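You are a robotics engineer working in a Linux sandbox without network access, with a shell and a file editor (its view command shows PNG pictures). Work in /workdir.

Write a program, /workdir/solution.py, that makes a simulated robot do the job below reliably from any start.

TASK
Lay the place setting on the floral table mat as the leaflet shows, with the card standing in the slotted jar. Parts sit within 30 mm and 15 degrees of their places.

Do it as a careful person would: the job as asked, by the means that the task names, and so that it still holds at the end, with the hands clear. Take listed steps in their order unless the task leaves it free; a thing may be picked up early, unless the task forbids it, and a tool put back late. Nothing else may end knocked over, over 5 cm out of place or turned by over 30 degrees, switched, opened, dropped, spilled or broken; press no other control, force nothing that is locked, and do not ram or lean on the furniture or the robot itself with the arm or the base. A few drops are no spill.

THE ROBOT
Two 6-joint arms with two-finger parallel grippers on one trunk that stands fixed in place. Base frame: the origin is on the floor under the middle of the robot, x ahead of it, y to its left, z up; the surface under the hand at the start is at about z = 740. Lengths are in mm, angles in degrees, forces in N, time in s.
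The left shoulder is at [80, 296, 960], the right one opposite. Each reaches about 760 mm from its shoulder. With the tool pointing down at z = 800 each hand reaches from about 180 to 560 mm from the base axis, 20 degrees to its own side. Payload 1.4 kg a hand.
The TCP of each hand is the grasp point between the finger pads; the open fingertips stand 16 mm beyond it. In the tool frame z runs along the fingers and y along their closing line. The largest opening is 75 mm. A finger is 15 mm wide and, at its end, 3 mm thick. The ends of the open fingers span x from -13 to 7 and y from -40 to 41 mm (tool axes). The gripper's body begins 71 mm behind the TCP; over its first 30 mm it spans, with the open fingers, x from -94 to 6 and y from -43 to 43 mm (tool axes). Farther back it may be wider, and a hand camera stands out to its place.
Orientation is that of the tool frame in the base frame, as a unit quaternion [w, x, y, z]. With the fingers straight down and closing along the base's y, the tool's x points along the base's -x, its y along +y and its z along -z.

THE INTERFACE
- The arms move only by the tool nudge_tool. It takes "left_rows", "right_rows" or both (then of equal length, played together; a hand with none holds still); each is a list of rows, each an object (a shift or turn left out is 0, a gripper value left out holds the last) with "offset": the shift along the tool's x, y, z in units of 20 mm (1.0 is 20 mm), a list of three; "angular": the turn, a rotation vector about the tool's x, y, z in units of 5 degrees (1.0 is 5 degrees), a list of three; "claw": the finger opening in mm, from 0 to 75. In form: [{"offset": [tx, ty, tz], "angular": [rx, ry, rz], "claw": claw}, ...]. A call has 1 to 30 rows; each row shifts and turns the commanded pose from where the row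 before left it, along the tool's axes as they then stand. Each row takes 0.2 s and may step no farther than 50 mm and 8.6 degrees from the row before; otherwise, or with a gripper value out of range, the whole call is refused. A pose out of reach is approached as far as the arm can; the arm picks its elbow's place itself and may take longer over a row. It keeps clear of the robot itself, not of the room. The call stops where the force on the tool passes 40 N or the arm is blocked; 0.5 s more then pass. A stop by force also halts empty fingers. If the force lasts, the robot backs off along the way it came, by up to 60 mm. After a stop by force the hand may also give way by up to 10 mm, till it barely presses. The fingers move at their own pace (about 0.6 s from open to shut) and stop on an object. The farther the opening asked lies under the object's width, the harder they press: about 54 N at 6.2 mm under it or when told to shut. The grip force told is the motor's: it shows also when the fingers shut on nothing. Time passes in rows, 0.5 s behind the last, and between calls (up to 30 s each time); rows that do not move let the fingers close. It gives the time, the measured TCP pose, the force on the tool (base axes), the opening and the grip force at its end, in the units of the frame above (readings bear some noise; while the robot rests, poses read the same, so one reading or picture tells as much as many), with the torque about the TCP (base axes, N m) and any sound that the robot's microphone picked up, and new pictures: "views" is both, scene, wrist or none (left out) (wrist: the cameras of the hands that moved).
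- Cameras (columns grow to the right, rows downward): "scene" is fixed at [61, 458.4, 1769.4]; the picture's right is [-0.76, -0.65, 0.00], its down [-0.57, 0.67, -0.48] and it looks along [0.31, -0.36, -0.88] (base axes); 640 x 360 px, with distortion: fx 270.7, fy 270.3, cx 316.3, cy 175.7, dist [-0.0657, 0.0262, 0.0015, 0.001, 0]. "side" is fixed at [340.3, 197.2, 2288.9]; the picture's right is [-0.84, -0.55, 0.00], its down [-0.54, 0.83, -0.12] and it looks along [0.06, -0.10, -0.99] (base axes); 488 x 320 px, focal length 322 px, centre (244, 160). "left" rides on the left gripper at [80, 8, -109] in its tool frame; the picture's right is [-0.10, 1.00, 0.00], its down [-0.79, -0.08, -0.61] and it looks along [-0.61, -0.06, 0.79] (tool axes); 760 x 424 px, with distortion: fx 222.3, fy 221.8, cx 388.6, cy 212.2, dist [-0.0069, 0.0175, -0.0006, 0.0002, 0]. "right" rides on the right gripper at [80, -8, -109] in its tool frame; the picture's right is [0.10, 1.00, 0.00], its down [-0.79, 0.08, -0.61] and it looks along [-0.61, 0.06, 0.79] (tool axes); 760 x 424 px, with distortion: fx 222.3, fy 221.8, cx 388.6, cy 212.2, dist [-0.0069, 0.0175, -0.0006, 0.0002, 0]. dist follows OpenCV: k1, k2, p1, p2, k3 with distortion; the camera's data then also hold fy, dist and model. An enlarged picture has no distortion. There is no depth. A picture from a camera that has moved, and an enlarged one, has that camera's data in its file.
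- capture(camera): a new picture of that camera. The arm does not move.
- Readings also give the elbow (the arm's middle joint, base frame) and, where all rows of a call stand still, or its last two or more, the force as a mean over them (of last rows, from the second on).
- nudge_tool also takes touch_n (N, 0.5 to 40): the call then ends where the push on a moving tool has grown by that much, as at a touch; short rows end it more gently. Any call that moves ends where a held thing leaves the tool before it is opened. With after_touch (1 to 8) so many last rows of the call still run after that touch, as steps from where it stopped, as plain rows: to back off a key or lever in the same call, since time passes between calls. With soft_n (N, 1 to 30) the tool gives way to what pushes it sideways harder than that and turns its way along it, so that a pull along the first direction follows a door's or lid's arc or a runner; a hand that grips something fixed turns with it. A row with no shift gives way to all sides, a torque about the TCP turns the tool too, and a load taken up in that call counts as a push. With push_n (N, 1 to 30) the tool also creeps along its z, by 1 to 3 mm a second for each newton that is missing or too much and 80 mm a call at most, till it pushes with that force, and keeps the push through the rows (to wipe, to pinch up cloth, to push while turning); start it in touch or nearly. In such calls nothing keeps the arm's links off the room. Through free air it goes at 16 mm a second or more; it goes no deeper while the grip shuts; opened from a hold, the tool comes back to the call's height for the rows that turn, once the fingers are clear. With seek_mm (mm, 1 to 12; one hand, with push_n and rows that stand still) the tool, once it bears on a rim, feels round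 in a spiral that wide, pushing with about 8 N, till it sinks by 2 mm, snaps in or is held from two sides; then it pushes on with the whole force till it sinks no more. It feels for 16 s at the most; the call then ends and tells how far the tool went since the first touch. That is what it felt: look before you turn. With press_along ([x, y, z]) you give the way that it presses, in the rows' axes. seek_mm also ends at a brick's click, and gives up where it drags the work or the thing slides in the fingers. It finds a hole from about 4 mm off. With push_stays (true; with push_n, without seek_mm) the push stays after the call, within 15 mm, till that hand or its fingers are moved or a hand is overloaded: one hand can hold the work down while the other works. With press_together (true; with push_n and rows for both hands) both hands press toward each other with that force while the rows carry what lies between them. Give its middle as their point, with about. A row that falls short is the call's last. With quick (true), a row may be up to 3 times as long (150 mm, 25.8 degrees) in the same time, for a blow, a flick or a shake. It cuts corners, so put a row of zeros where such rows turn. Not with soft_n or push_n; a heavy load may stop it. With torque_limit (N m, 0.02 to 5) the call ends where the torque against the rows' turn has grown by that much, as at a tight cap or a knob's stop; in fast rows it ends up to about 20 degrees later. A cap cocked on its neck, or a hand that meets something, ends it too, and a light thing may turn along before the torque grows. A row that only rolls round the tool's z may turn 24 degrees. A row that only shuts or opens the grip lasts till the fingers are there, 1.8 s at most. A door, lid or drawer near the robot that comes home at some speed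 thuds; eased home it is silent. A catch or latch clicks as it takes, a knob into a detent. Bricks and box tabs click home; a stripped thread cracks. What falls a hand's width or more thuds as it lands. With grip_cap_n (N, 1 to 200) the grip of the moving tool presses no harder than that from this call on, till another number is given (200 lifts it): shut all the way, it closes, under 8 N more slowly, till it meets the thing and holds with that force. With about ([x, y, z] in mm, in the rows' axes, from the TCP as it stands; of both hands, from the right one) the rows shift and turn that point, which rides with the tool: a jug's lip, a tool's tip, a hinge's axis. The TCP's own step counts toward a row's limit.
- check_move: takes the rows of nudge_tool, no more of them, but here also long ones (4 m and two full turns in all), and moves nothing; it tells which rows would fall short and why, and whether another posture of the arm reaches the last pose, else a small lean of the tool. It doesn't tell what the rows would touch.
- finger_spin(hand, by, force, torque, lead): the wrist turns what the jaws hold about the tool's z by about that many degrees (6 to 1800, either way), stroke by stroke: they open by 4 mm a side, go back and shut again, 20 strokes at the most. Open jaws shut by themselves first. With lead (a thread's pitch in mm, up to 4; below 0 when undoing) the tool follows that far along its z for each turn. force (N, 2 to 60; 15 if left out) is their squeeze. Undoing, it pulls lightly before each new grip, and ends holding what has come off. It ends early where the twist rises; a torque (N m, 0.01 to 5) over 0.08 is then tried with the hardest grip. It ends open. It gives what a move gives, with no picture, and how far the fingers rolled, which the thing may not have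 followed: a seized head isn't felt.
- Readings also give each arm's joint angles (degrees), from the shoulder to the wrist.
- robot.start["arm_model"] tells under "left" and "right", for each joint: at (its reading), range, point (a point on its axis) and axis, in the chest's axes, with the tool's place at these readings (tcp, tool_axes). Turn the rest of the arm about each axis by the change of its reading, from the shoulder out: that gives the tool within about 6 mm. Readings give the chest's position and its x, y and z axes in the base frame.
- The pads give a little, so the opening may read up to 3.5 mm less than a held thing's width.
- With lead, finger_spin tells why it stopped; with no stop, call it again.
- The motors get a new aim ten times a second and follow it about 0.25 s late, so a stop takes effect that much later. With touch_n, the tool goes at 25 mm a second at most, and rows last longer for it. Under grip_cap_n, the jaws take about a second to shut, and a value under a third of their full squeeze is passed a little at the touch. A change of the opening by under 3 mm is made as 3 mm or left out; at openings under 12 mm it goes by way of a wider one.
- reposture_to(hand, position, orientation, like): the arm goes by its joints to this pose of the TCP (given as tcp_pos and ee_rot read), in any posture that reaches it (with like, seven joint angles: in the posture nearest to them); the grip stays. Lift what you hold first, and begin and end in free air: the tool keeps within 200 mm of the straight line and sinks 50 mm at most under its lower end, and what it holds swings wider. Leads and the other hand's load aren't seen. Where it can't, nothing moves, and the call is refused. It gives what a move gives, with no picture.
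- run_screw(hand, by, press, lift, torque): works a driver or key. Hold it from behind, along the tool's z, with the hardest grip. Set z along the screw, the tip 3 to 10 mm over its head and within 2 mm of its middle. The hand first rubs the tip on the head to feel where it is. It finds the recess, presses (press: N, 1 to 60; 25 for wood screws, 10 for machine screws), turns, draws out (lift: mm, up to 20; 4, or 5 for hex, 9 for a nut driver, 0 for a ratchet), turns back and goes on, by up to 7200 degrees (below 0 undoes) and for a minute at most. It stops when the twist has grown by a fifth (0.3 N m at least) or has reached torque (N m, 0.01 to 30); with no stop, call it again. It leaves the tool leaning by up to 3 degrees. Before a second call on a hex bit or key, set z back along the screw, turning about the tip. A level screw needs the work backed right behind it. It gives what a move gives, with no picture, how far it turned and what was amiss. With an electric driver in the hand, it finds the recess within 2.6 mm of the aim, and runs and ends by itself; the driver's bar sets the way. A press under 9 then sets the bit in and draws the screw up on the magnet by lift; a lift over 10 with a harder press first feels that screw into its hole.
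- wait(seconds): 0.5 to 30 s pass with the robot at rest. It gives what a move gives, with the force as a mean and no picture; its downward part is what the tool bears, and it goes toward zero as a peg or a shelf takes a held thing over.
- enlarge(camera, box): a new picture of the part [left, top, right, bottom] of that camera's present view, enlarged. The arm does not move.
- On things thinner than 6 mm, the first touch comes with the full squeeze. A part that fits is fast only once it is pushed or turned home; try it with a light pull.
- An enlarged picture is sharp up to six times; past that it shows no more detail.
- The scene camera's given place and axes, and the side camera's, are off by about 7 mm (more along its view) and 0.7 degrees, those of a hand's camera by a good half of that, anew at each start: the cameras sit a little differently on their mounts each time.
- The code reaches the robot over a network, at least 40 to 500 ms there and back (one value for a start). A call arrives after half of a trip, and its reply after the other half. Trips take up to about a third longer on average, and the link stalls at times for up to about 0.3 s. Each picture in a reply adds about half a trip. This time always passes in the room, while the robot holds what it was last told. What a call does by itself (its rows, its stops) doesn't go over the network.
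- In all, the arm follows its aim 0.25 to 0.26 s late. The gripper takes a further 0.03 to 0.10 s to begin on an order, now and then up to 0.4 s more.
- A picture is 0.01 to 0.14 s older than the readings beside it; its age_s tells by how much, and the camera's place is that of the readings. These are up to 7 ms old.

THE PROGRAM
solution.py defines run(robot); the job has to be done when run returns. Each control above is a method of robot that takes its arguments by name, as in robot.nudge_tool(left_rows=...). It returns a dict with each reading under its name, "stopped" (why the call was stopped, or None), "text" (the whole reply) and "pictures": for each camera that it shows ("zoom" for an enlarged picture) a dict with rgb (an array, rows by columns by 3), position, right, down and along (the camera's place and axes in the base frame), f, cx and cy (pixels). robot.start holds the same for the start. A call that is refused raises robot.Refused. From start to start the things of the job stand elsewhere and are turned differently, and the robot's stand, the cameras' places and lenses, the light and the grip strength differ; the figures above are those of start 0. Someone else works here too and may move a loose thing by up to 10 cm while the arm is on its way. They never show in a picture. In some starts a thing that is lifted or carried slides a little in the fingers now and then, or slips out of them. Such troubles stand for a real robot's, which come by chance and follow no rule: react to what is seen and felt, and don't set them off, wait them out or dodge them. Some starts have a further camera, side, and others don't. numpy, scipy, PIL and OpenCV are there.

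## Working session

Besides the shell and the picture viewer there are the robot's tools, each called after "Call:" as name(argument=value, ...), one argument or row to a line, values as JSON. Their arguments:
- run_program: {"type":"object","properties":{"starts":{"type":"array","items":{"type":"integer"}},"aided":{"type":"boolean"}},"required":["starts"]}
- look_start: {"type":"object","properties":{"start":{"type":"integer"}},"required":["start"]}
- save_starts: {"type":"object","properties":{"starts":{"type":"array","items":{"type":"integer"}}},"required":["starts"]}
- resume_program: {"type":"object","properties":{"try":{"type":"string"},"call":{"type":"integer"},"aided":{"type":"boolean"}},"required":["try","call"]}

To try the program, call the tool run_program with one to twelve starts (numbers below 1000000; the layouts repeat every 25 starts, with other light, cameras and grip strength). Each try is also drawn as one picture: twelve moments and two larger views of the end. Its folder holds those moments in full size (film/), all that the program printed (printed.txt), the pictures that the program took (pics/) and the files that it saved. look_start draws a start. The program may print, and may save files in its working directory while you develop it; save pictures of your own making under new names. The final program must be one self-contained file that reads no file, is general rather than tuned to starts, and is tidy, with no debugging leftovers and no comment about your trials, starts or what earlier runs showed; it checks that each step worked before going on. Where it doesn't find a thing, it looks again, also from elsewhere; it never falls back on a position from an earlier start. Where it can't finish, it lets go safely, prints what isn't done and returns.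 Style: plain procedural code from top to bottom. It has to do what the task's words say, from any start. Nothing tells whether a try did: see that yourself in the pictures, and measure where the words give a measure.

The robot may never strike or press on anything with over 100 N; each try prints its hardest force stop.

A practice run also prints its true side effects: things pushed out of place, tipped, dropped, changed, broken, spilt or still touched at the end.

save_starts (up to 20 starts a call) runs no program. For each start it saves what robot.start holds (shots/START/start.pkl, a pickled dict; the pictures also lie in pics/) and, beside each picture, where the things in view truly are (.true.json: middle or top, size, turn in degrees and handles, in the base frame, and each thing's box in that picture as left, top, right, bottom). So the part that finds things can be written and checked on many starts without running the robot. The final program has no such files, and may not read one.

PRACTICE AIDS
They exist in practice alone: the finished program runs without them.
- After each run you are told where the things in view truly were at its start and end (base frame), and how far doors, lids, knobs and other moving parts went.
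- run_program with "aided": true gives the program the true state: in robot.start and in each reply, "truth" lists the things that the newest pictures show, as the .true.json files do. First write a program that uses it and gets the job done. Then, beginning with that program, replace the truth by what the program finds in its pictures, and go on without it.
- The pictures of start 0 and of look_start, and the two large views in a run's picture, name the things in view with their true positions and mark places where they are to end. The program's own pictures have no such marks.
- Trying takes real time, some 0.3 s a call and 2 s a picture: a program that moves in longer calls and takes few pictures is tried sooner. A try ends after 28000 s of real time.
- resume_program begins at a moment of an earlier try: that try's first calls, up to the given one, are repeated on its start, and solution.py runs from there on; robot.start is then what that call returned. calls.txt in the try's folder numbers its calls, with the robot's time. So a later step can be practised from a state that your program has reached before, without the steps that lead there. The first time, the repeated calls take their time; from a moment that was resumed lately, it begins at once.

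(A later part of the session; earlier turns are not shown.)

```bash
cd /workdir && cat src/20_room.py src/30_motion.py
```

```text
# ---------------------------------------------------------------- shapes and clearance

PLATFORM_FRONT = 165.0
# Round things: a profile of (radius, height) and its half thickness.
PROFILES = {
    "big plate": (((0, 2), (88, 2), (133, 18)), 2),
    "small plate": (((0, 2), (68, 2), (103, 18)), 2),
    "big riser": (((0, 15), (52, 15)), 15),
    "small riser": (((0, 15), (42, 15)), 15),
    "bowl": (((0, 3), (26, 3), (47, 24), (58, 46), (64, 65)), 2.5),
    "glass": (((0, 2), (29, 2), (29, 50), (29, 98)), 2),
    "jar": (((0, 20), (0, 22)), 23),
}
# Other things: boxes from their low to their high corner.
BOXES = {
    "fork": (((-97, -6.5, 0), (30, 6.5, 13)), ((30, -13, 0), (98, 13, 10))),
    "spoon": (((-96, -6.5, 0), (32, 6.5, 13)), ((32, -20, 0), (97, 20, 12))),
    "card": (((-1, -40, 0), (1, 40, 55)),),
    "block": (((-20, -50, 0), (20, 50, 20)),),
    "rest": (((-50, -85, 0), (50, 85, 18)),),
    "mat": (((-175, -230, -5), (175, 230, 0)),),
    "table": (((-220, -625, -40), (480, 625, 0)),),
    "trunk": (((-110, -436, 798), (PLATFORM_FRONT, 436, 862)), ((-110, -100, 0), (110, 100, 800))),
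    "walls": (((-900, 640, -900), (900, 999, 900)), ((495, -999, -900), (999, 999, 900))),
    "unseen": (((-400, -700, 0), (500, 700, 110)), ((205, -320, 0), (500, 320, 280))),
    "leaflet": (((0, -210, 0), (300, 210, 265)),),
}
SUPPORTS = ("table", "mat", "rest")
LEAFLET_LEAN = 27.0
FAR = 40.0


def bounds(name):
    """The low and the high corner of a thing, in its own frame."""
    if name in PROFILES:
        (radius, height), thickness = PROFILES[name][0][-1], PROFILES[name][1]
        return np.array([-radius - thickness, -radius - thickness, 0]), np.array([radius, radius, height]) + thickness
    return np.min(BOXES[name], axis=(0, 1)), np.max(BOXES[name], axis=(0, 1))


def distance_to(name, local):
    """Distance to a thing from points in its own frame; negative inside."""
    if name in PROFILES:
        profile, thickness = PROFILES[name]
        radius, height = np.hypot(local[..., 0], local[..., 1]), local[..., 2]
        nearest = np.inf
        for (r0, z0), (r1, z1) in zip(profile, profile[1:]):
            t = np.clip(((radius - r0) * (r1 - r0) + (height - z0) * (z1 - z0)) / ((r1 - r0) ** 2 + (z1 - z0) ** 2), 0, 1)
            nearest = np.minimum(nearest, np.hypot(radius - r0 - t * (r1 - r0), height - z0 - t * (z1 - z0)))
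        return nearest - thickness
    beyond = [np.maximum(np.array(low) - local, local - np.array(high)) for low, high in BOXES[name]]
    if name == "leaflet":
        beyond[0][..., 0] = -local @ turn(1, LEAFLET_LEAN)[:3, 0]
    return np.min([norm(np.maximum(b, 0), axis=-1) + np.minimum(b.max(-1), 0) for b in beyond], axis=0)


def surface_points(name):
    """Points that outline a thing, in its own frame."""
    if name == "jar":
        return np.vstack([ring(15, 0, 8), ring(23, 21, 12), ring(15, 43, 8)])
    if name in PROFILES:
        profile, thickness = PROFILES[name]
        return np.vstack([ring(r + thickness, max(z - thickness, 0), 8 + int(r / 4)) for r, z in profile[1:]])
    return np.vstack([grid(*[np.linspace(a, b, 2 + int((b - a) / 25)) for a, b in zip(low, high)])
                      for low, high in BOXES[name]])


def finger_points(opening, side):
    outline = np.array([(7, 16), (-4, 16), (7, 6), (-12, 6), (7, -5), (-21, -5), (7, -17), (-29, -17), (7, -30),
                        (-40, -30), (7, -43), (-25, -43), (-58, -43), (7, -57), (-25, -57), (-60, -57), (-94, -52)])
    inner = np.full(len(outline), opening / 2)
    return np.vstack([np.c_[outline[:, 0], side * y, outline[:, 1]] for y in (inner, inner + 3 + 0.3 * (16 - outline[:, 1]))])


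def hand_balls(opening):
    """The hand as balls (x, y, z, radius) in the tool frame; away from the fingertips they include a margin."""
    fingers = np.vstack([finger_points(opening, side) for side in (-1, 1)])
    rail = grid((-91, -60, -28, 3), (-42, -14, 14, 42), (-68, -84))
    rest = [(-44, 0, -110, 34), (-44, 0, -140, 34), (-44, 0, -170, 36), (-82, 0, -98, 16),
            (10, 0, -124, 14), (35, 0, -124, 14), (60, 0, -124, 14), (86, 0, -116, 18)]
    return np.vstack([np.c_[fingers, np.clip(-fingers[:, 2] / 30, 0, 2)], np.c_[rail, np.full(len(rail), 5)], rest])


def arm_balls(hand, joints, opening):
    """Centres and radii of balls round the hand, what it holds, the wrist and the forearm."""
    error = S.error[hand]
    frames = [foot(hand, error) @ frame for frame in chain(joints + joint_error(hand, joints, error))]
    balls = hand_balls(opening)
    if S.load and S.load.hand == hand:
        points = apply(S.load.pose, surface_points(S.load.name))
        balls = np.vstack([balls, np.c_[points, np.zeros(len(points))]])
    elbow, wrist = frames[1][..., None, :3, 3], frames[2][..., None, :3, 3]
    forearm = elbow + np.array([0, 0.3, 0.55, 0.8, 1])[:, None] * (wrist - elbow)
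    centres = [apply(frames[5], balls[:, :3]), apply(frames[3], [(-58, 0, 0), (35, 0, -35)]), forearm]
    return np.concatenate(centres, -2), np.r_[balls[:, 3], 50, 34, 55, 50, 45, 45, 48]


def room_distance(points, names, radii=0.0):
    """Distance from balls to the named things, up to FAR."""
    radii = np.broadcast_to(radii, points.shape[:-1])
    nearest = np.full(points.shape[:-1], FAR)
    for name in names:
        low, high = bounds(name)
        local = (points - S.things[name][:3, 3]) @ S.things[name][:3, :3]
        near = (np.abs(local - (low + high) / 2) - (high - low) / 2).max(-1) < FAR + radii
        nearest[near] = np.minimum(nearest[near], distance_to(name, local[near]) - radii[near])
    return nearest


def all_but(*names):
    return [name for name in S.things if name not in names]


def clearance(hand, joints, opening, names):
    """How far the arm stays from the named things and from the other arm."""
    centres, radii = arm_balls(hand, joints, opening)
    other = HANDS[hand == "left"]
    others, sizes = arm_balls(other, parked(other), 0)
    big, large = radii > 20, sizes > 20
    gaps = norm(centres[..., big, None, :] - others[large], axis=-1) - radii[big, None] - sizes[large]
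    return np.minimum(room_distance(centres, names, radii).min(-1), gaps.min((-1, -2), initial=np.inf) - 40)


# ---------------------------------------------------------------- moving

def parked(hand):
    return np.array([25.0 * SIDE[hand], -12, 108, 72, 0, 0])


def read_joints(hand):
    """The joint angles that belong to the last read tool pose."""
    w, x, y, z = S.reading[hand + "_ee_rot"]
    tool = shift(*S.reading[hand + "_tcp_pos"])
    tool[:3, :3] = Rotation.from_quat([x, y, z, w]).as_matrix()
    return solve_joints(inv(foot(hand)) @ tool)


def tool_now(hand):
    return true_tool(hand, read_joints(hand))


def opening_now(hand):
    return max(S.reading[hand + "_opening"], 0.0)


def sag(hand, joints):
    """By how much the load pulls the joints from their command."""
    return SERVO_GIVE * weight_torque(chain(joints), load_weights(hand))


def regain(hand):
    """After a stop, make the command known again by ordering the pose that holds the hand where it is."""
    for each in HANDS:
        S.aim[each] = S.command[each] = read_joints(each)
    command = S.aim[hand] - sag(hand, S.aim[hand])
    pose = foot(hand) @ chain(command)[-1]
    try:
        S.reading = S.robot.reposture_to(hand=hand, position=pose[:3, 3].tolist(), like=list(S.reading[hand + "_joint angles"]),
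                                         orientation=np.roll(Rotation.from_matrix(pose[:3, :3]).as_quat(), 1).tolist())
        S.command[hand] = command
    except S.robot.Refused:
        pass


def send(hand, rows, **options):
    """Play rows on one hand. False if the arm was stopped."""
    for first in range(0, len(rows), 30):
        S.reading = S.robot.nudge_tool(**{hand + "_rows": rows[first:first + 30]}, **options)
        if S.reading["stopped"]:
            regain(hand)
            return False
    return True


def follow(hand, joints, opening=None, trim=0.0, **options):
    """Go through these joint angles. The command makes up for the load and for friction, and ends with the trim."""
    joints = np.vstack([S.aim[hand], joints])
    slack = [S.slack[hand]]
    for step in np.diff(joints, axis=0):
        slack.append(np.clip(slack[-1] + 2 * step, -SERVO_FRICTION, SERVO_FRICTION))
    commands = joints - sag(hand, joints) + slack
    commands += np.linspace(S.command[hand] - commands[0], np.zeros(6) + trim, len(joints))
    corners = chain(commands)[-1]
    poses = np.concatenate([corners[:1]] + [between(a, b, 42) for a, b in zip(corners, corners[1:])])
    steps = [to_vector(step) for step in inv(poses[:-1]) @ poses[1:]]
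    rows = [{"offset": (step[:3] / 20).tolist(), "angular": (step[3:] / 5).tolist()} for step in steps]
    if opening is not None:
        rows[0]["claw"] = float(opening)
    S.aim[hand], S.command[hand], S.slack[hand], S.trim[hand] = joints[-1], commands[-1], slack[-1], trim
    return send(hand, rows, **options)


def stay(hand, rows, trim=0.0):
    return follow(hand, np.tile(S.aim[hand], (rows, 1)), trim=trim)


def aim_miss(hand):
    """Where the aim lies from the tool: shift and turn in the tool's axes."""
    return to_vector(inv(tool_now(hand)) @ true_tool(hand, S.aim[hand]))


def settle(hand, tolerance=1.5, tries=4):
    """Take up what the soft joints leave between the aim and the tool."""
    for _ in range(tries):
        miss = aim_miss(hand)
        if norm(miss[:3]) < tolerance and norm(miss[3:]) < 0.8:
            break
        behind = S.aim[hand] - read_joints(hand)
        S.slack[hand] = np.clip(S.slack[hand] + behind, -SERVO_FRICTION, SERVO_FRICTION)
        if not stay(hand, 2, np.clip(S.trim[hand] + 0.7 * behind, -4, 4)):
            return False
    return True


def glide(hand, tool, step=10, **options):
    """Move the tool straight to a true pose."""
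    return follow(hand, joints_for(hand, between(true_tool(hand, S.aim[hand]), tool, step)), **options)


def set_fingers(hand, opening, **options):
    send(hand, [{"claw": float(opening)}], **options)
    return opening_now(hand)


def joint_line(*corners):
    """Joint angles along straight pieces through the corners, in steps that fit one row; gentle with a load."""
    pieces = []
    for a, b in zip(corners, corners[1:]):
        poses = chain(np.linspace(a, b, 9))[-1]
        steps = np.array([to_vector(step) for step in inv(poses[:-1]) @ poses[1:]])
        count = 8 * max(norm(steps[:, :3], axis=1).max() / 38, norm(steps[:, 3:], axis=1).max() / 7.6)
        share = np.linspace(0, 1, int(count * (2.2 if S.load else 1)) + 2)[1:, None]
        pieces.append(a + (b - a) * ((1 - np.cos(np.pi * share)) / 2 if S.load else share))
    return np.vstack(pieces)


def raised(hand, joints, height):
    """Joint angles with the tool higher up and, where that is out of reach, nearer."""
    tool = true_tool(hand, joints)
    inward = foot(hand)[:2, 3] - tool[:2, 3]
    for back in (0, 30, 70):
        higher = joints_for(hand, shift(*(back * inward / norm(inward)), height) @ tool)
        if joint_margin(higher) > 0:
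            return higher
    return np.clip(higher, JOINT_LOW, JOINT_HIGH)


def find_way(hand, start, goal, opening):
    """The lowest clear way between two postures, or None."""
    middle = np.array([(start[0] + goal[0]) / 2, 5, 90, 65, 0, 0])
    heights = ((0, 25), (25, 0), (25, 25), (0, 60), (60, 0), (60, 60), (0, 120), (120, 0), (120, 120))
    routes = [[]] + [[raised(hand, start, a), raised(hand, goal, b)] for a, b in heights]
    if not S.load:
        routes += [[raised(hand, start, a), middle, raised(hand, goal, a)] for a in (0, 50, 120)]
    ends = clearance(hand, np.array([start, goal]), opening, S.things)
    for route in routes:
        corners = [start, *route, goal]
        checked = np.vstack([np.linspace(a, b, 2 + int(np.abs(b - a).max() / 1.5)) for a, b in zip(corners, corners[1:])])
        places = chain(checked)[-1][:, :3, 3]
        needed = np.min([end - 1 + 0.15 * norm(places - places[index], axis=1) for end, index in zip(ends, (0, -1))], axis=0)
        if (clearance(hand, checked, opening, S.things) >= np.minimum(needed, 18)).all():
            return joint_line(*corners)
    return None


def travel(hand, goal, opening=None):
    """Take the hand to these joint angles, with the other hand out of the way."""
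    other = HANDS[hand == "left"]
    if S.working == other:
        park(other)
    S.working = hand
    way = find_way(hand, S.aim[hand], goal, max(opening_now(hand), opening or 0))
    if way is None or not follow(hand, way, opening):
        return False
    if norm(aim_miss(hand)[:3]) > 15:
        regain(hand)
        return follow(hand, joint_line(S.aim[hand], goal)) and norm(aim_miss(hand)[:3]) < 15
    return True


def park(hand):
    S.working = None
    for _ in range(3):
        if np.abs(S.aim[hand] - parked(hand)).max() < 1 or travel(hand, parked(hand)):
            break
        follow(hand, joint_line(S.aim[hand], raised(hand, S.aim[hand], 40)))
    S.working = None
```

```bash
cd /workdir && cat src/40_camera.py src/60_plan.py
```

```text
# ---------------------------------------------------------------- cameras

def given_pose(picture):
    pose = shift(*picture["position"])
    pose[:3, :3] = Rotation.from_matrix(np.c_[picture["right"], picture["down"], picture["along"]]).as_matrix()
    return pose


def to_pixels(lens, local):
    """Pixel coordinates of points given in the camera's frame."""
    depth = np.maximum(local[..., 2], 1.0)
    x, y = np.clip(local[..., 0] / depth, -3, 3), np.clip(local[..., 1] / depth, -3, 3)
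    k1, k2, p1, p2, k3 = lens.get("dist", np.zeros(5))
    r2 = x * x + y * y
    gain = 1 + r2 * (k1 + r2 * (k2 + r2 * k3))
    u = x * gain + 2 * p1 * x * y + p2 * (r2 + 2 * x * x)
    v = y * gain + 2 * p2 * x * y + p1 * (r2 + 2 * y * y)
    return np.stack([lens["cx"] + lens["f"] * u, lens["cy"] + lens.get("fy", lens["f"]) * v], -1)


def project(view, points):
    return to_pixels(view.lens, (points - view.pose[:3, 3]) @ view.pose[:3, :3])


def free_mask(hand, lens, opening):
    """Which pixels the hand's own fingers and body leave free."""
    mask = np.ones(lens["rgb"].shape[:2], np.uint8)
    mount = inv(from_vector(S.error[hand][12:18]) @ S.mount[hand])
    fingers = [finger_points(opening, side) for side in (-1, 1)]
    parts = [finger[finger[:, 0] > -45] for finger in fingers] + [finger[finger[:, 2] < -35] for finger in fingers]
    for part in parts + [grid((-94, 8), (-46, 46), (-62, -87)), grid((-73, -15), (-29, 29), (-87, -125))]:
        padded = (part[:, None] + grid(*[(-1.5, 1.5)] * 3)).reshape(-1, 3)
        cv2.fillConvexPoly(mask, cv2.convexHull(to_pixels(lens, apply(mount, padded)).astype(np.int32)), 0)
    return mask


def in_mask(mask, pixels):
    u, v = np.rint(pixels[..., 0]).astype(int), np.rint(pixels[..., 1]).astype(int)
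    inside = (u > 1) & (v > 1) & (u < mask.shape[1] - 2) & (v < mask.shape[0] - 2)
    return inside & (mask[np.where(inside, v, 0), np.where(inside, u, 0)] > 0)


def take_view(hand, points=None):
    """A picture from the hand's camera, enlarged round the points if there are any."""
    if points is None:
        lens = S.robot.capture(camera=hand)["pictures"][hand]
    else:
        size = np.array(S.lens[hand]["rgb"].shape[1::-1])
        pixels = np.clip(to_pixels(S.lens[hand], apply(inv(true_camera(hand, read_joints(hand))), points)), 0, size)
        half = size * np.clip((np.ptp(pixels, axis=0) / size).max(), 1 / 6, 1) / 2
        centre = np.clip((pixels.min(0) + pixels.max(0)) / 2, half, size - half)
        box = np.r_[centre - half, centre + half].round().astype(int).tolist()
        lens = S.robot.enlarge(camera=hand, box=box)["pictures"]["zoom"]
    joints = solve_joints(inv(foot(hand)) @ given_pose(lens) @ inv(S.mount[hand]))
    return SimpleNamespace(hand=hand, lens=lens, rgb=lens["rgb"].astype(np.float32), joints=joints,
                           pose=true_camera(hand, joints), free=free_mask(hand, lens, opening_now(hand)))


def sample(image, pixels):
    """Values of an image at pixel coordinates of shape (rows, columns, 2)."""
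    return cv2.remap(image, pixels.astype(np.float32), None, cv2.INTER_LINEAR, borderMode=cv2.BORDER_REPLICATE)


def posture_library(hand):
    """A spread of postures from which to pick the ones to look from."""
    random = np.random.default_rng(0)
    joints = random.uniform([-85, -25, 30, 0, -60, -112], [85, 75, 135, 0, 60, 112], (60000, 6))
    joints[:, 3] = random.uniform(105, 195, len(joints)) - joints[:, 1] - joints[:, 2]
    joints = joints[joint_margin(joints) > 0]
    tool = (foot(hand) @ chain(joints)[-1])[:, :3, 3]
    return joints[(tool[:, 2] > TABLE + 70) & (tool[:, 0] > 170) & (tool[:, 1] * SIDE[hand] > -200)]


def seen_share(hand, cameras, points):
    """For each camera pose, the share of the points that are in its picture and not behind the hand."""
    pixels = to_pixels(S.lens[hand], apply(inv(cameras), points))
    mask = cv2.erode(free_mask(hand, S.lens[hand], opening_now(hand)), np.ones((15, 15)), borderValue=0)
    mask[:, :70] = mask[:, -70:] = 0
    return in_mask(mask, pixels).mean(-1)


def go_to_cheapest(hand, cost, margin=20):
    """Travel to the cheapest posture of the library that is clear and can be reached."""
    order = np.argsort(cost)[:300]
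    postures = S.library[hand][order[np.isfinite(cost[order])]]
    for joints in postures[clearance(hand, postures, opening_now(hand), S.things) > margin][:4]:
        if travel(hand, joints):
            return True
    return False


# ---------------------------------------------------------------- calibration on the mat

def mat_border(half):
    """Points along a rectangle in the mat's frame, and their outward normals."""
    points, normals = [], []
    for axis in (0, 1):
        for sign in (-1, 1):
            for t in np.linspace(-0.94, 0.94, 24):
                points.append(np.r_[np.roll([sign, t], axis) * half, 0])
                normals.append(np.r_[np.roll([sign, 0], axis), 0])
    return np.array(points), np.array(normals, float)


def paleness(view):
    """High on white and blue, low on wood and on dark things."""
    return np.log(view.rgb[..., 2] + 30)


def locate_mat(view):
    """Coarse search for the mat together with the wrist's offsets, by the mat's pale edge."""
    step = 5.0
    xs, ys = np.arange(60, 760, step), np.arange(-520, 520, step)
    floor = grid(xs, ys, [MAT_TOP]).reshape(len(xs), len(ys), 3)
    kernel = np.zeros(2 * (MAT_HALF / step).astype(int) + 9, np.float32)
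    kernel[:], kernel[4:-4, 4:-4], kernel[8:-8, 8:-8] = -1, 1, 0
    pale = cv2.GaussianBlur(paleness(view), (0, 0), 1.5)
    level = np.percentile(pale[view.free > 0], 90) - 0.35
    best = -np.inf
    for offsets in grid(*[(-6, -3, 0, 3, 6)] * 3):
        error = S.error[view.hand] + np.r_[0, 0, 0, offsets, np.zeros(16)]
        view.pose = true_camera(view.hand, view.joints, error)
        pixels = project(view, floor)
        top = np.clip(sample(pale, pixels) - level, -0.15, 0.15) * in_mask(view.free, pixels)
        score = cv2.filter2D(top.astype(np.float32), -1, kernel, borderType=cv2.BORDER_CONSTANT)
        if score.max() > best:
            best, found = score.max(), (error, floor.reshape(-1, 3)[score.argmax()])
    return found


def find_mat_line(view, mat, window):
    """Rays through the mat's blue border line, and the border points and normals that they belong to."""
    points, normals = mat_border(MAT_LINE)
    steps = np.arange(-window - 15, window + 15.1, 0.25)
    pixels = project(view, apply(mat, points[:, None] + normals[:, None] * steps[:, None]))
    red, pale = sample(np.log(view.rgb[..., 0] + 30), pixels), sample(paleness(view), pixels)
    line = np.minimum(red[:, 40:-80], red[:, 80:-40]) - red[:, 60:-60]
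    line = np.minimum(line, 0.5) * (pale[:, 36:-84] - pale[:, 120:] > 0.15) * in_mask(view.free, pixels[:, 120:])
    line *= in_mask(view.free, pixels[:, 36:-84])
    near = np.abs(np.arange(line.shape[1]) - line.argmax(1)[:, None]) <= 14
    weight = np.clip(line - line.max(1, keepdims=True) / 2, 0, None) * near
    found = np.flatnonzero(line.max(1) > 0.06)
    offsets = (weight[found] @ steps[60:-60]) / weight[found].sum(1)
    rays = apply(inv(view.pose) @ mat, points[found] + normals[found] * offsets[:, None])
    return rays / norm(rays, axis=1, keepdims=True), points[found], normals[found]


def line_misses(camera, mat, rays, points, normals):
    """By how much each ray passes the border line, in mm at a standard range."""
    local = inv(mat) @ camera
    planes = np.cross(points - local[:3, 3], normals[:, [1, 0, 2]] * (1, -1, 0))
    return 300 * ((rays @ local[:3, :3].T) * planes).sum(1) / norm(planes, axis=1)


def fit_arms(views, softness):
    """Fit the errors of the arms that took the views, and the mat's pose, to the border line."""
    hands = sorted({view.hand for view in views})

    def residuals(x):
        mat = standing(x[0], x[1], MAT_TOP, x[2])
        parts = [x[2:3] / 3]
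        for hand, error in zip(hands, np.split(x[3:], len(hands))):
            own = [view for view in views if view.hand == hand]
            cameras = true_camera(hand, np.array([view.joints for view in own]), error)
            miss = np.concatenate([line_misses(camera, mat, *view.line) for view, camera in zip(own, cameras)])
            parts += [(error - ERROR_MEAN) / ERROR_SPREAD, 0.4 * miss / (1 + (miss / softness) ** 2) ** 0.35]
        return np.concatenate(parts)

    mat = S.things["mat"]
    start = np.concatenate([mat[:2, 3], [yaw_of(mat)]] + [S.error[hand] for hand in hands])
    x = least_squares(residuals, start, x_scale=np.r_[10, 10, 1, np.tile(ERROR_SPREAD, len(hands))], max_nfev=6).x
    S.error.update(zip(hands, np.split(x[3:], len(hands))))
    S.things["mat"] = standing(x[0], x[1], MAT_TOP, x[2])
    for view in views:
        view.pose = true_camera(view.hand, view.joints)


def add_calibration_view(view, views):
    """Refit with one more view. False, with nothing changed, if the border line was not found in it."""
    before = dict(S.error), S.things["mat"]
    if not views:
        S.error[view.hand], centre = locate_mat(view)
        S.things["mat"] = shift(*centre)
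    view.pose = true_camera(view.hand, view.joints)
    for window, softness in ((22, 6), (6, 2)):
        view.line = find_mat_line(view, S.things["mat"], window)
        fit_arms(views + [view], softness)
    if (np.abs(line_misses(view.pose, S.things["mat"], *view.line)) < 2.5).sum() < 35:
        S.error, S.things["mat"] = before
        return False
    views.append(view)
    return True


def calibrate(hand):
    """Look at the mat from postures that differ as much as they can, and fit the arm's errors. Returns the views."""
    used, views = [], []
    postures = S.library[hand]
    while len(views) < 8:
        if len(used) >= 14:
            raise Unfinished(f"the {hand} camera does not find the mat")
        if len(views) < 3:
            cameras = true_camera(hand, postures)
            border = apply(S.things["mat"], mat_border(MAT_HALF * (1.05 if views else 1.25))[0][::4])
            share = seen_share(hand, cameras, border)
            steepness = (cameras[:, 2, 3] - MAT_TOP) / norm(cameras[:, :3, 3] - S.things["mat"][:3, 3], axis=1)
        novelty = np.min([norm((postures - old) * [1.5, 1, 1, 1.2, 1.2, 0.6], axis=1) for old in used] or [0], axis=0)
        cost = -250 * np.minimum(share, 0.8 if views else 1) - 100 * np.minimum(steepness, 0.85 if views else 1)
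        cost -= np.minimum(novelty, 30 + 25 * len(views))
        if not go_to_cheapest(hand, cost):
            raise Unfinished(f"the {hand} arm cannot get a view of the mat")
        used.append(S.aim[hand])
        add_calibration_view(take_view(hand), views)
    return views


# ---------------------------------------------------------------- choosing grasps and moves

PLATES = ("big plate", "small plate")
CUTLERY = ("fork", "spoon")
# Width of each part where it is held, and the opening with which the fingers come and go.
GRIPS = {"big plate": (4, 24), "small plate": (4, 24), "bowl": (4, 26), "fork": (13, 32), "spoon": (13, 32),
         "glass": (62, 75), "jar": (46, 70), "card": (1, 26)}
LIFT = 25.0


def grasps(name):
    """Tool poses in a part's frame as the fingers come to it and as they then hold it, and a cost for each."""
    around, sides, zero = np.arange(0, 360, 10), (0, 180), [0]
    # Columns: azimuth, grip point (x, y, z), lean, tilt about the closing line, flip, twist and lean forced on the part.
    if name in PLATES:
        inner, edge = np.array(PROFILES[name][0][-2:])
        radius, height = edge + 10 * (inner - edge) / norm(inner - edge)
        lean = -np.degrees(np.arctan2(*(edge - inner)))
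        rows = grid(around, zero, [radius], [height], [lean], np.arange(-40, 41, 10), sides, zero, zero)
    elif name == "bowl":
        rows = grid(around, zero, [62], [58], [-17], np.arange(-45, 46, 15), sides, zero, zero)
    elif name in ("glass", "jar"):
        rows = grid(around, zero, zero, [78 if name == "glass" else 25], zero, np.arange(-70, 71, 10), zero, zero, zero)
    elif name in CUTLERY:
        rows = grid(sides, (-75, -50, -20, 5), zero, [6.5], (-24, -12, 0, 12, 24), np.arange(-50, 51, 10), zero,
                    (-30, -15, 0, 15, 30), zero)
        rows[:, 1] *= np.cos(np.radians(rows[:, 0]))
    else:
        rows = grid((-90, 90), (-28, -14, 0, 14, 28), zero, [52], zero, np.arange(-60, 61, 15), zero, (-15, 0, 15),
                    np.arange(-40, 41, 10))
    azimuth, x, y, z, lean, tilt, flip, twist, skew = rows.T
    point = turn(2, azimuth) @ shift(x, y, z)
    fingers = turn(0, lean) @ turn(1, 180 + tilt) @ turn(2, flip)
    cost = np.abs(tilt) / (3 if name in PLATES else 8) + np.hypot(twist, skew) + 25 * (np.hypot(twist, skew) > 0)
    if name in CUTLERY:
        tips = np.vstack([finger_points(13, side)[[0, 1, 17, 18]] for side in (-1, 1)])
        lowest = apply(point @ fingers, tips)[..., 2].min(-1)
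        fingers = fingers @ shift(0, 0, (0.5 - lowest) / fingers[:, 2, 2])
        cost += np.abs(lean) / 2 + np.abs(np.abs(x) - 10) / 8
    elif name == "card":
        cost += np.abs(x) / 5
    return SimpleNamespace(come=point @ turn(2, twist) @ turn(0, skew) @ fingers, hold=point @ fingers, cost=cost)


def back_off(name):
    return 28 if name in PLATES else 45


def overhang(name):
    """How far a part has to be drawn out from under the robot's platform before it can be lifted."""
    points = apply(S.things[name], surface_points(name))
    under = np.abs(points[:, 1]) < bounds("trunk")[1][1] + 15
    return np.max(PLATFORM_FRONT + 12 - points[under, 0], initial=0)


def stance_cost(hand, name, tools, draw_out=0):
    """How awkward it is to take or leave a part with the tool at these poses; infinite where it cannot be done."""
    cost = np.full(tools.shape[:-2], np.inf)
    error = S.error[hand]
    near = joint_margin(solve_joints(inv(foot(hand, error)) @ tools) - error[:6]) > 0
    tools = tools[near]
    joints = joints_for(hand, np.stack([tools, tools @ shift(0, 0, -back_off(name)), shift(draw_out, 0, LIFT) @ tools], 1))
    margin = joint_margin(joints).min(-1)
    room = np.full(len(joints), -1.0)
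    width, opening = GRIPS[name]
    beneath = [other for other in SUPPORTS + STANDS.get(name, ()) if other in S.things]
    for batch in np.array_split(np.flatnonzero(margin > 0), 1 + len(joints) // 1000):
        batch = batch[clearance(hand, joints[batch, 0], width, beneath) > -2.5]
        room[batch] = clearance(hand, joints[batch], opening, all_but(name, *beneath)).min(-1)
    cost[near] = np.where(room > 1, np.maximum(14 - margin, 0) + 1.5 * np.maximum(16 - room, 0), np.inf)
    return cost


STANDS = {"big plate": ("big riser",), "small plate": ("small riser", "big plate"), "card": ("block", "jar")}


def set_down_tools(name, places, holds):
    """Tool poses for setting a part down. A plate is tipped on its far edge to keep the hand off what is below."""
    tools = places[:, None] @ holds
    if name in PLATES:
        foot_radius = PROFILES[name][0][1][0]
        azimuth = np.degrees(np.arctan2(holds[:, 1, 3], holds[:, 0, 3]))
        edge = turn(2, azimuth) @ shift(-foot_radius, 0, 0)
        tools = places[:, None] @ (edge @ turn(1, -PLATE_TIP[name]) @ inv(edge) @ holds)
    return tools


PLATE_TIP = {"big plate": 2.5, "small plate": 4.0}


def place_of(name):
    return S.things["mat"] @ shift(*PLACES[name])


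def final_poses(name):
    """The poses in which a part counts as laid, and a cost for each."""
    if name in CUTLERY:
        yaws = np.array([-4, 0, 4])
    elif name in ("jar", "card"):
        yaws = np.array([0, 180] if name == "jar" else [0])
    else:
        yaws = np.arange(0, 360, 10)
    return place_of(name) @ turn(2, yaws), np.abs(yaws) * (name in CUTLERY)


def in_the_way(name, pose, names, gap):
    """Which of the named things lie within the gap of the part's outline at this pose, seen from above."""
    outline = cv2.convexHull(apply(pose, surface_points(name))[:, :2].astype(np.float32))
    return [other for other in names
            if max(cv2.pointPolygonTest(outline, tuple(point), True)
                   for point in apply(S.things[other], surface_points(other))[:, :2]) > -gap]


def spare_poses(name):
    """Free poses on the mat or the table where a part can wait, clear of the places that are still to be filled."""
    mat = S.things["mat"]
    spots = grid(np.arange(-170, 331, 50), np.arange(-450, 451, 50), np.arange(0, 360, 30))
    poses = mat @ standing(spots[:, 0], spots[:, 1], 0, spots[:, 2])
    points = apply(poses, surface_points(name))
    on_mat = (np.abs(apply(inv(mat), points)[..., :2]) - MAT_HALF).max(-1)
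    poses[on_mat.min(-1) > 0, 2, 3] = TABLE
    free = (on_mat.max(-1) < -5) | (on_mat.min(-1) > 8)
    free &= (np.abs(apply(inv(S.things["table"]) , points)[..., :2] - (130, 0)) < (320, 590)).all((-1, -2))
    free &= room_distance(points, all_but(name, "mat", "table")).min(-1) > 18
    for other in list(PLACES)[:list(PLACES).index(name) + 1]:
        local = apply(inv(place_of(other)), points)
        free &= distance_to(other, local).min(-1) > (25 if other != name else -FAR)
    return poses[free]


def carry_ends(move):
    """Joint angles with the part lifted from where it was and held over where it goes."""
    lifted = shift(move.draw_out, 0, 0) @ move.take @ inv(move.hold) @ shift(0, 0, LIFT) @ move.hold
    return joints_for(move.hand, np.array([lifted, shift(0, 0, LIFT) @ move.leave]))


def can_carry(move):
    pose = S.things.pop(move.name)
    S.load = SimpleNamespace(hand=move.hand, name=move.name, pose=inv(move.hold))
    way = find_way(move.hand, *carry_ends(move), GRIPS[move.name][0])
    S.load, S.things[move.name] = None, pose
    return way is not None


def plan_move(name, goals, goal_cost, steps=3):
    """The first move of the cheapest chain of moves that takes a part to one of the goals, or None."""
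    options = grasps(name)
    takes = S.things[name] @ options.come
    draw_out = overhang(name)
    take_cost = {hand: stance_cost(hand, name, takes, draw_out) + options.cost for hand in HANDS}
    straight = np.isclose(options.come, options.hold).all((-1, -2))
    best = None
    for step in range(steps):
        candidates = []
        for hand in HANDS:
            usable = np.flatnonzero(np.isfinite(take_cost[hand]))
            leaves = set_down_tools(name, goals, options.hold[usable])
            cost = take_cost[hand][usable] + goal_cost[:, None] + stance_cost(hand, name, leaves)
            goal, grasp = np.nonzero(np.isfinite(cost))
            swing = joints_for(hand, leaves[goal, grasp]) - joints_for(hand, takes[usable[grasp]])
            for total, j, i in zip(cost[goal, grasp] + norm(swing, axis=1) / 25, goal, grasp):
                candidates.append(SimpleNamespace(name=name, hand=hand, cost=total, goal=goals[j], leave=leaves[j, i],
                                                  take=takes[usable[i]], come=options.come[usable[i]],
                                                  hold=options.hold[usable[i]], last=step == 0, draw_out=draw_out))
        for move in sorted(candidates, key=lambda move: move.cost)[:12]:
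            if (best is None or move.cost < best.cost) and can_carry(move):
                best = move
        if step == steps - 1 or (best is not None and best.cost < 35 * (step + 1)):
            break
        spares, holds = spare_poses(name), options.hold[straight]
        onward = np.full(len(spares), np.inf)
        for hand in HANDS:
            rest = (goal_cost[:, None] + stance_cost(hand, name, goals[:, None] @ holds)).min(0) + options.cost[straight]
            usable = np.argsort(rest)[:min(60, np.isfinite(rest).sum())]
            there = stance_cost(hand, name, spares[:, None] @ holds[usable]) + rest[usable]
            onward = np.minimum(onward, there.min(1, initial=np.inf))
        kept = np.argsort(onward)[:min(250, np.isfinite(onward).sum())]
        goals, goal_cost = spares[kept], onward[kept] + 20
        if not len(kept):
            break
    return best
```

```bash
cd /workdir && cat src/70_handle.py src/85_start.py tools/devhook.py tools/main_phys.py tools/offline.py tools/plan_all.py; ls runs
```

```text
# ---------------------------------------------------------------- taking and setting down

def come_to(move):
    """Bring the open hand to just before the part."""
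    before = joints_for(move.hand, move.take @ shift(0, 0, -back_off(move.name)))
    return travel(move.hand, before, GRIPS[move.name][1]) and settle(move.hand)


def take(move):
    hand, name = move.hand, move.name
    glide(hand, move.take, 8, trim=S.trim[hand])
    width = set_fingers(hand, 0)
    S.things.pop(name)
    S.load = SimpleNamespace(hand=hand, name=name, pose=inv(move.hold))
    if MASS[name] > 0.1:
        stay(hand, 4)
    glide(hand, move.take @ inv(move.hold) @ shift(0, 0, LIFT) @ move.hold, 5)
    settle(hand, 4)
    return width


def set_down(move):
    hand, name = move.hand, move.name
    travel(hand, joints_for(hand, shift(0, 0, LIFT) @ move.leave))
    settle(hand)
    glide(hand, move.leave, 4, trim=S.trim[hand])
    S.load = None
    S.things[name] = move.goal
    stay(hand, 4)
    set_fingers(hand, GRIPS[name][1])
    glide(hand, move.leave @ shift(0, 0, -back_off(name)), 6)


def wake(robot):
    S.robot, S.reading, S.working, S.load = robot, robot.start, None, None
    S.error = {hand: ERROR_MEAN.copy() for hand in HANDS}
    S.aim = {hand: read_joints(hand) for hand in HANDS}
    S.command, S.trim, S.slack = dict(S.aim), dict.fromkeys(HANDS, 0.0), dict.fromkeys(HANDS, np.zeros(6))
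    S.lens = {hand: robot.start["pictures"][hand] for hand in HANDS}
    S.mount = {hand: inv(foot(hand) @ chain(S.aim[hand])[-1]) @ given_pose(S.lens[hand]) for hand in HANDS}
    S.library = {hand: posture_library(hand) for hand in HANDS}
    S.things = {"trunk": np.eye(4), "mat": shift(390, 0, MAT_TOP), "unseen": shift(350, 0, TABLE)}
    for hand in HANDS:
        park(hand)


def calibrate_arms():
    views = [view for hand in HANDS for view in calibrate(hand)]
    for softness in (30, 6, 2):
        fit_arms(views, softness)
    S.things["table"] = S.things["walls"] = S.things["unseen"] = shift(0, 0, TABLE - MAT_TOP) @ S.things["mat"]
    return views


# ================================================================ development harness
import pickle, time, traceback
np.set_printoptions(suppress=True, linewidth=200, precision=1)
_LOG = open("log.txt", "w")
def log(*a): print(*a, file=_LOG, flush=True)
TRUE_NAMES = {"blue-rimmed plate": "big plate", "small lattice plate": "small plate", "blue floral bowl": "bowl", "bamboo fork": "fork",
    "bamboo spoon": "spoon", "green glass": "glass", "slotted jar": "jar", "green-edged card": "card", "floral table mat": "mat",
    "card block": "block", "cutlery rest": "rest", "place setting leaflet": "leaflet"}
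TRUTH = {}
VIEWS = []
def note_truth(r):
    for t in r.get("truth", []) or []:
        n = TRUE_NAMES.get(t["name"]) or (("big riser" if t["size"][0] > 120 else "small riser") if t["name"] == "plate riser" else t["name"])
        TRUTH[n] = t
def truth_pose(n, t=None):
    t = t or TRUTH[n]; c = t["centre"]
    if n == "mat": return standing(c[0], c[1], MAT_TOP, t["yaw"] + 90)
    P = standing(c[0], c[1], c[2] - t["size"][2] / 2, t["yaw"] + 90)
    if n == "leaflet": P = P @ shift(-96.5, 0, 0)
    if n in ("fork", "spoon") and t["tilt"]:
        P = standing(c[0], c[1], c[2], t["yaw"] + 90) @ turn(1, -t["tilt"]) @ shift(0, 0, -6.5)
    return P
def gauge(): return S.things["mat"] @ inv(truth_pose("mat"))
def truth_here(n): return gauge() @ truth_pose(n)
class Spy:
    def __init__(s, robot): s.r = robot; s.start = robot.start; s.Refused = robot.Refused; s.n = 0; note_truth(robot.start)
    def __getattr__(s, name):
        def call(**k):
            r = getattr(s.r, name)(**k); s.n += 1; note_truth(r)
            if name == "nudge_tool":
                h = "left" if "left_rows" in k else "right"
                extra = [l for l in r["text"].split("\n") if not l.startswith(("clock", "left_", "right_", "chest", "left joints", "right joints"))]
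                old = S.reading; S.reading = r; q = read_joints(h); S.reading = old
                T = true_tool(h, q); miss = T[:3, 3] - true_tool(h, S.aim[h])[:3, 3]
                log(f"#{s.n} t{r['clock']:.0f} {h[0]} n{len(k[h + '_rows'])}", T[:3, 3], "miss", miss, "q", q.round(0), "F", r[h + "_force"], "op", r[h + "_opening"], r[h + "_grip_force"],
                    {a: b for a, b in k.items() if "rows" not in a} or "", r["stopped"] or "", extra or "")
            elif name != "check_move": log(f"#{s.n} {name}", k)
            return r
        return call
_take_view = take_view
def take_view(*a, **k):
    v = _take_view(*a, **k); v.call = S.robot.n
    VIEWS.append(dict(view=v, truth=dict(TRUTH), things=dict(S.things), call=S.robot.n, tag=getattr(S, "tag", None)))
    return v
def dump():
    out = []
    for d in VIEWS:
        v = d["view"]
        lens = {k: x for k, x in v.lens.items() if k != "rgb"}
        out.append(dict(d, view=dict(hand=v.hand, lens=lens, joints=v.joints, pose=true_camera(v.hand, v.joints), shape=v.free.shape, free=np.packbits(v.free))))
    pickle.dump(dict(views=out, error=S.error, mount=S.mount, things=S.things, truth=TRUTH), open("views.pkl", "wb"))

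def start_key(robot):
    p = robot.start["pictures"]["left"]
    return f"{p['f']:.1f}_{p['cx']:.1f}_{p['cy']:.1f}_{robot.start['left_tcp_pos'][0]:.0f}_{robot.start['right_tcp_pos'][1]:.0f}"
def dev_start(robot, cached=True):
    spy = Spy(robot); wake(spy); key = start_key(robot)
    if cached and key in CACHE:
        c = CACHE[key]; S.error = {h: np.array(c[h]) for h in HANDS}; S.things["mat"] = np.array(c["mat"])
        S.things["table"] = S.things["walls"] = S.things["unseen"] = shift(0, 0, TABLE - MAT_TOP) @ S.things["mat"]
    else:
        t = time.process_time(); views = calibrate_arms()
        log("calibration", time.process_time() - t, [np.median(np.abs(line_misses(v.pose, S.things["mat"], *v.line))).round(2).item() for v in views])
        for h in HANDS: log(h, S.error[h].round(2))
        import json; json.dump({key: dict(left=S.error["left"].tolist(), right=S.error["right"].tolist(), mat=S.things["mat"].tolist())}, open("calib.json", "w"))
    S.gauge = S.things["mat"] @ inv(truth_pose("mat")); log("gauge", to_vector(S.gauge))
    VIEWS.clear()
def gauge(): return S.gauge
def things_from_truth():
    S.things.pop("unseen", None)
    for n in TRUTH:
        if n != "mat": S.things[n] = truth_here(n)
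    m = S.things["mat"]
    if "leaflet" not in S.things: S.things["leaflet"] = m @ shift(230, 0, -5)
    for p, r in (("big plate", "big riser"), ("small plate", "small riser")): S.things.setdefault(r, shift(0, 0, -30) @ S.things[p])
    S.things.setdefault("block", shift(0, 0, -7) @ S.things["card"])
def peek(name, cam="side", note=""):
    TRUTH.pop(name, None) if name != "mat" else None
    for c in (cam, "scene", S.working):
        try: S.robot.capture(camera=c)
        except Exception as e: continue
        if name in TRUTH: break
    t = TRUTH.get(name)
    log("   PEEK", note, name, t and (t["centre"], "yaw", t["yaw"], "tilt", t["tilt"], t["foot_top_z"]))
def describe(m):
    q = joints_for(m.hand, np.array([m.take, m.leave]))
    mis = to_vector(inv(m.hold) @ m.come)[3:]
    return f"{m.name:11s} {m.hand[0]} c{m.cost:4.0f} {'last' if m.last else 'via ' + str(to_vector(m.goal)[[0,1,5]].round())} q{q[0].round().astype(int)}->{q[1].round().astype(int)} mis{norm(mis):.0f} at{m.hold[:3,3].round()}"
def guarded(main):
    def run(robot):
        try: main(robot)
        except Exception: log(traceback.format_exc()); print(traceback.format_exc()[-600:])
        dump()
    return run
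def do(m):
    name, hand = m.name, m.hand
    log("PLAN", describe(m))
    log("come", come_to(m)); S.robot.capture(camera=m.hand)
    log("width", take(m)); peek(name, note="lifted"); S.robot.capture(camera=m.hand)
    log("   expected", to_vector(inv(S.gauge) @ tool_now(hand) @ S.load.pose))
    travel(hand, joints_for(hand, shift(0, 0, LIFT) @ m.leave)); settle(hand); peek(name, note="above")
    log("   expected", to_vector(inv(S.gauge) @ tool_now(hand) @ S.load.pose), "trim", S.trim[hand]); S.robot.capture(camera=m.hand)
    glide(hand, m.leave, 4, trim=S.trim[hand])
    S.load = None; S.things[name] = m.goal
    stay(hand, 4); peek(name, note="down")
    set_fingers(hand, 12 if name in PLATES else GRIPS[name][1]); peek(name, note="open")
    glide(hand, m.leave @ shift(0, 0, -back_off(name)), 6); peek(name, note="away"); S.robot.capture(camera=m.hand)
    log("   goal", to_vector(inv(S.gauge) @ m.goal))
@guarded
def run(robot):
    dev_start(robot); things_from_truth()
    for name in ("big plate", "small plate", "bowl", "spoon", "fork", "glass", "jar", "card"):
        for k in range(3):
            m = plan_move(name, *final_poses(name), steps=3 - k if name in ("fork", "spoon", "jar", "glass") else 1)
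            if m is None: log("NO PLAN", name); break
            do(m)
            S.things[name] = truth_here(name)
            if m.last: break
    for h in HANDS: park(h)
"""Offline: load the sources and a layout's truth."""
import glob, json, pickle, sys, time, os
os.chdir('/workdir')
src = "".join(open(f).read() for f in sorted(glob.glob('src/*.py')))
open('view/lib.py','w').write(src)
exec(compile(src, 'view/lib.py', 'exec'))
hook = open('tools/devhook.py').read().replace('open("log.txt", "w")', 'sys.stdout')
exec(hook)
def layout_truth(s):
    TRUTH.clear()
    for f in glob.glob(f'shots/{s}/pics/*.true.json'):
        note_truth({"truth": json.load(open(f))['things']})
    return dict(TRUTH)
def load_layout(s):
    layout_truth(s)
    S.error = {h: ERROR_MEAN.copy() for h in HANDS}
    S.aim = {h: parked(h) for h in HANDS}; S.load = None
    S.things = {n: truth_pose(n) for n in TRUTH}
    m = S.things["mat"]
    S.things["trunk"] = np.eye(4); S.things["table"] = S.things["walls"] = shift(0, 0, -5) @ m
    if "leaflet" not in S.things: S.things["leaflet"] = m @ shift(230, 0, -5)
    for p, r in (("big plate", "big riser"), ("small plate", "small riser")): S.things[r] = shift(0, 0, -30) @ S.things[p]
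    if "block" not in S.things: S.things["block"] = shift(0, 0, -7) @ S.things["card"]
def last_run():
    return sorted(glob.glob('runs/*'), key=os.path.getmtime)[-1]
def load_views(d):
    """Views of a try, with their pictures."""
    D = pickle.load(open(d + '/views.pkl', 'rb')); out = []
    files = {}
    for f in sorted(glob.glob(d + '/pics/*.json')):
        if 'true' in f: continue
        j = json.load(open(f)); files.setdefault((tuple(np.round(j['position'], 1)), round(j['f'], 1), round(j['cx'], 1), round(j['cy'], 1)), []).append(f[:-5] + '.png')
    for e in D['views']:
        v = SimpleNamespace(**e['view']); l = v.lens
        fs = files[(tuple(np.round(l['position'], 1)), round(l['f'], 1), round(l['cx'], 1), round(l['cy'], 1))]
        v.file = fs.pop(0) if len(fs) > 1 else fs[0]
        l['rgb'] = cv2.imread(v.file)[..., ::-1]; v.rgb = l['rgb'].astype(np.float32)
        v.free = np.unpackbits(v.free)[:v.shape[0] * v.shape[1]].reshape(v.shape); v.truth = e['truth']; v.things = e['things']; v.tag = e['tag']; v.call = e['call']
        out.append(v)
    S.error, S.mount, S.things, S.load = D['error'], D['mount'], D['things'], None
    return out, D
def draw(im, v, p, c=(0, 255, 0), closed=True):
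    p = np.array(p, float); q = np.roll(p, -1, 0)
    pts = np.vstack([np.linspace(a, b, 12) for a, b in list(zip(p, q))[:None if closed else -1]])
    cv2.polylines(im, [(project(v, pts) * 16).astype(np.int32)], False, c, 1, cv2.LINE_AA, 4)
def montage(ims, cols, size=None, out='view/a.png'):
    ims = [cv2.resize(i, size or ims[0].shape[1::-1], interpolation=cv2.INTER_AREA) for i in ims]
    while len(ims) % cols: ims.append(np.zeros_like(ims[0]))
    cv2.imwrite(out, np.vstack([np.hstack(ims[i:i + cols]) for i in range(0, len(ims), cols)]))
def bgr(v): return np.ascontiguousarray(v.lens['rgb'][..., ::-1])
exec(open('/workdir/tools/offline.py').read())
starts = [int(a) for a in sys.argv[2:]] or range(25)
only = sys.argv[1].split(',')
for s in starts:
    load_layout(s)
    for name in ("big plate", "small plate", "bowl", "spoon", "fork", "glass", "jar", "card"):
        if only == ['all'] or name in only:
            for k in range(4):
                t = time.time()
                m = plan_move(name, *final_poses(name), steps=3 if name in ("fork", "spoon", "jar", "glass") else 1)
                print(s, describe(m) if m else name + " NONE", f"{time.time()-t:.1f}s", flush=True)
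                if not m or m.last: break
                S.things[name] = m.goal
        S.things[name] = place_of(name)
002_start1
004_start3
005_start5
006_start5
007_start2
007_start5
007_start7
008_start5
009_start2
010_start5
011_start5
012_start5
013_start17
013_start5
014_start5
015_start5
```

```bash
cd /workdir && python3 tools/summ2.py; cat tools/summ2.py
```

```text
['floral table mat', 'place setting leaflet', 'blue-rimmed plate', 'small lattice plate', 'blue floral bowl', 'green glass', 'slotted jar', 'green-edged card', 'cutlery rest', 'bamboo fork', 'bamboo spoon']
0 True 366,-50 | - | 298,396 | 328,-393 | 601,-420 | 587,-566 | 513,240,-85 | 580,249,-88 | 533,417,-82 | 506,416,-172,z764,t0 | 702,287,-30,z746,t0 []
1 True 416,-50 | - | 329,330 | 289,-454 | 541,-349 | 708,-473 | 581,233,-110 | 687,182,-111 | 600,418,-88 | 784,195,-57,z746,t0 | 568,407,-8,z764,t2 []
2 True 366,0 | 698,16,-87 | 266,363 | 310,-322 | 588,-337 | 498,-540 | 485,354,-58 | 571,299,-97 | 549,498,-90 | 522,501,180,z764,t0 | 642,466,-175,z746,t0 []
3 True 416,-50 | - | 305,315 | 278,-356 | 653,-407 | 411,-550 | 538,280,-103 | 645,265,-55 | 530,443,-95 | 504,448,175,z764,t0 | 637,475,147,z746,t0 []
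4 True 366,-100 | 726,-93,-88 | 283,332 | 258,-454 | 493,-456 | 366,-649 | 675,191,176 | 539,226,-96 | 570,388,-90 | 543,390,180,z764,t0 | 691,404,-70,z749,t2 []
5 True 366,-50 | 721,-89,-89 | 328,353 | 257,-419 | 513,-355 | 692,-477 | 527,229,-111 | 607,208,-75 | 545,396,-90 | 518,399,180,z764,t0 | 655,314,170,z746,t0 []
6 True 366,50 | - | 298,384 | 298,-300 | 497,-302 | 349,-480 | 535,337,-109 | 658,340,-85 | 616,515,-74 | 589,510,-164,z764,t0 | 660,565,-173,z754,t4 []
7 True 366,0 | - | 292,428 | 241,-366 | 512,-352 | 640,-409 | 481,295,115 | 604,254,-110 | 549,456,-104 | 570,475,-176,z764,t2 | 687,341,-6,z746,t0 []
8 True 366,0 | 684,-19,-85 | 273,429 | 297,-358 | 586,-365 | 601,-563 | 527,277,-86 | 638,271,-116 | 556,506,-103 | 530,515,167,z764,t0 | 640,504,-26,z746,t0 []
9 True 366,-50 | - | 307,369 | 247,-366 | 520,-401 | 418,-568 | 525,226,-104 | 600,261,-86 | 532,430,-89 | 648,393,177,z746,t0 | 559,434,-179,z764,t0 []
10 True 366,0 | - | 298,426 | 302,-419 | 537,-352 | 552,-497 | 682,323,-124 | 554,316,-123 | - | 456,215,-100,z751,t0 | 601,576,-57,z760,t15 []
11 True 366,0 | - | 260,349 | 317,-333 | 587,-384 | 538,-524 | 441,301,-100 | 611,290,-115 | 493,509,-103 | 467,517,167,z764,t0 | 557,512,3,z757,t6 []
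12 True 366,0 | - | 252,439 | 249,-335 | 537,-330 | 610,-539 | 474,306,-62 | 605,303,-112 | 504,482,-103 | 509,216,-89,z751,t0 | 589,505,-34,z749,t3 []
13 True 366,-100 | 725,-100,-90 | 275,314 | 239,-468 | 529,-383 | 601,-571 | 538,187,-64 | 606,200,-90 | 551,345,-90 | 660,316,1,z746,t0 | 524,337,-17,z764,t3 []
14 True 366,50 | - | 318,407 | 289,-357 | 505,-322 | 624,-468 | 536,336,-82 | 621,344,-113 | 558,513,-92 | 676,529,6,z746,t0 | 532,549,-179,z764,t2 []
15 True 366,50 | - | 290,446 | 241,-302 | 569,-300 | 434,-395 | 514,353,-56 | 612,361,-82 | 566,518,-92 | 636,523,101,z750,t2 | 511,256,90,z751,t0 []
16 True 366,-50 | 698,-50,-81 | 286,332 | 289,-397 | 527,-450 | 465,-600 | 619,511,-129 | 614,244,-88 | 516,378,-92 | 482,346,-15,z764,t2 | 700,288,-171,z746,t0 []
17 True 366,0 | 721,-68,-92 | 277,394 | 254,-368 | 494,-313 | 493,-451 | 540,316,-176 | 710,232,-103 | 539,450,-91 | 512,453,179,z764,t0 | 566,453,179,z764,t0 []
18 True 366,-100 | 675,-91,-86 | 325,352 | 271,-479 | 535,-430 | 474,-619 | 741,327,118 | 571,217,-94 | 561,378,-93 | 534,382,177,z764,t0 | 588,380,177,z764,t0 []
19 True 366,0 | - | 281,351 | 243,-392 | 516,-313 | 460,-505 | 523,286,-69 | 657,286,-93 | 571,461,-109 | 517,492,-18,z746,t0 | 672,408,-93,z749,t3 []
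20 True 366,50 | - | 277,475 | 244,-301 | 626,-252 | 512,-455 | 517,359,-64 | 641,363,-107 | 539,537,-77 | 452,215,117,z751,t0 | 586,592,-5,z751,t10 []
21 True 366,50 | - | 327,490 | 275,-320 | 543,-291 | 550,-490 | 588,121,169 | 630,339,-94 | 556,501,-84 | 695,501,-66,z749,t2 | 333,266,81,z751,t0 []
22 True 416,-50 | - | 301,375 | 291,-425 | 576,-366 | 636,-517 | 578,230,-74 | 675,308,-122 | 542,371,-94 | 782,326,-61,z746,t0 | 569,373,176,z764,t0 []
23 True 416,-100 | 722,-101,-87 | 302,308 | 318,-443 | 593,-451 | 729,-523 | 500,271,-100 | 725,185,-99 | 633,358,-82 | 706,396,97,z750,t2 | 458,85,-116,z751,t0 []
24 True 416,-50 | - | 301,342 | 325,-451 | 553,-415 | 621,-581 | 486,225,-86 | 695,220,-69 | - | 512,119,-93,z751,t0 | 715,383,-85,z749,t2 []
import pickle,json,glob,numpy as np
names=['floral table mat','place setting leaflet','blue-rimmed plate','small lattice plate','blue floral bowl','green glass','slotted jar','green-edged card','cutlery rest','bamboo fork','bamboo spoon']
print(names)
for s in range(25):
    d=pickle.load(open(f'shots/{s}/start.pkl','rb'))
    T={}
    for f in glob.glob(f'shots/{s}/pics/*.true.json'):
        for t in json.load(open(f))['things']:
            T[t['name']]=t
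    o=[]
    for n in names:
        if n in T:
            t=T[n];c=t['centre']
            o.append(f"{c[0]:.0f},{c[1]:.0f}"+(f",{t['yaw']:.0f}" if n in names[1:2]+names[6:] else '')+(f",z{c[2]:.0f},t{t['tilt']}" if 'bamboo' in n else ''))
        else:o.append('-')
    print(s,'side' in d['pictures'],' | '.join(o), [n for n in T if n not in names+['plate riser','card block']])
```

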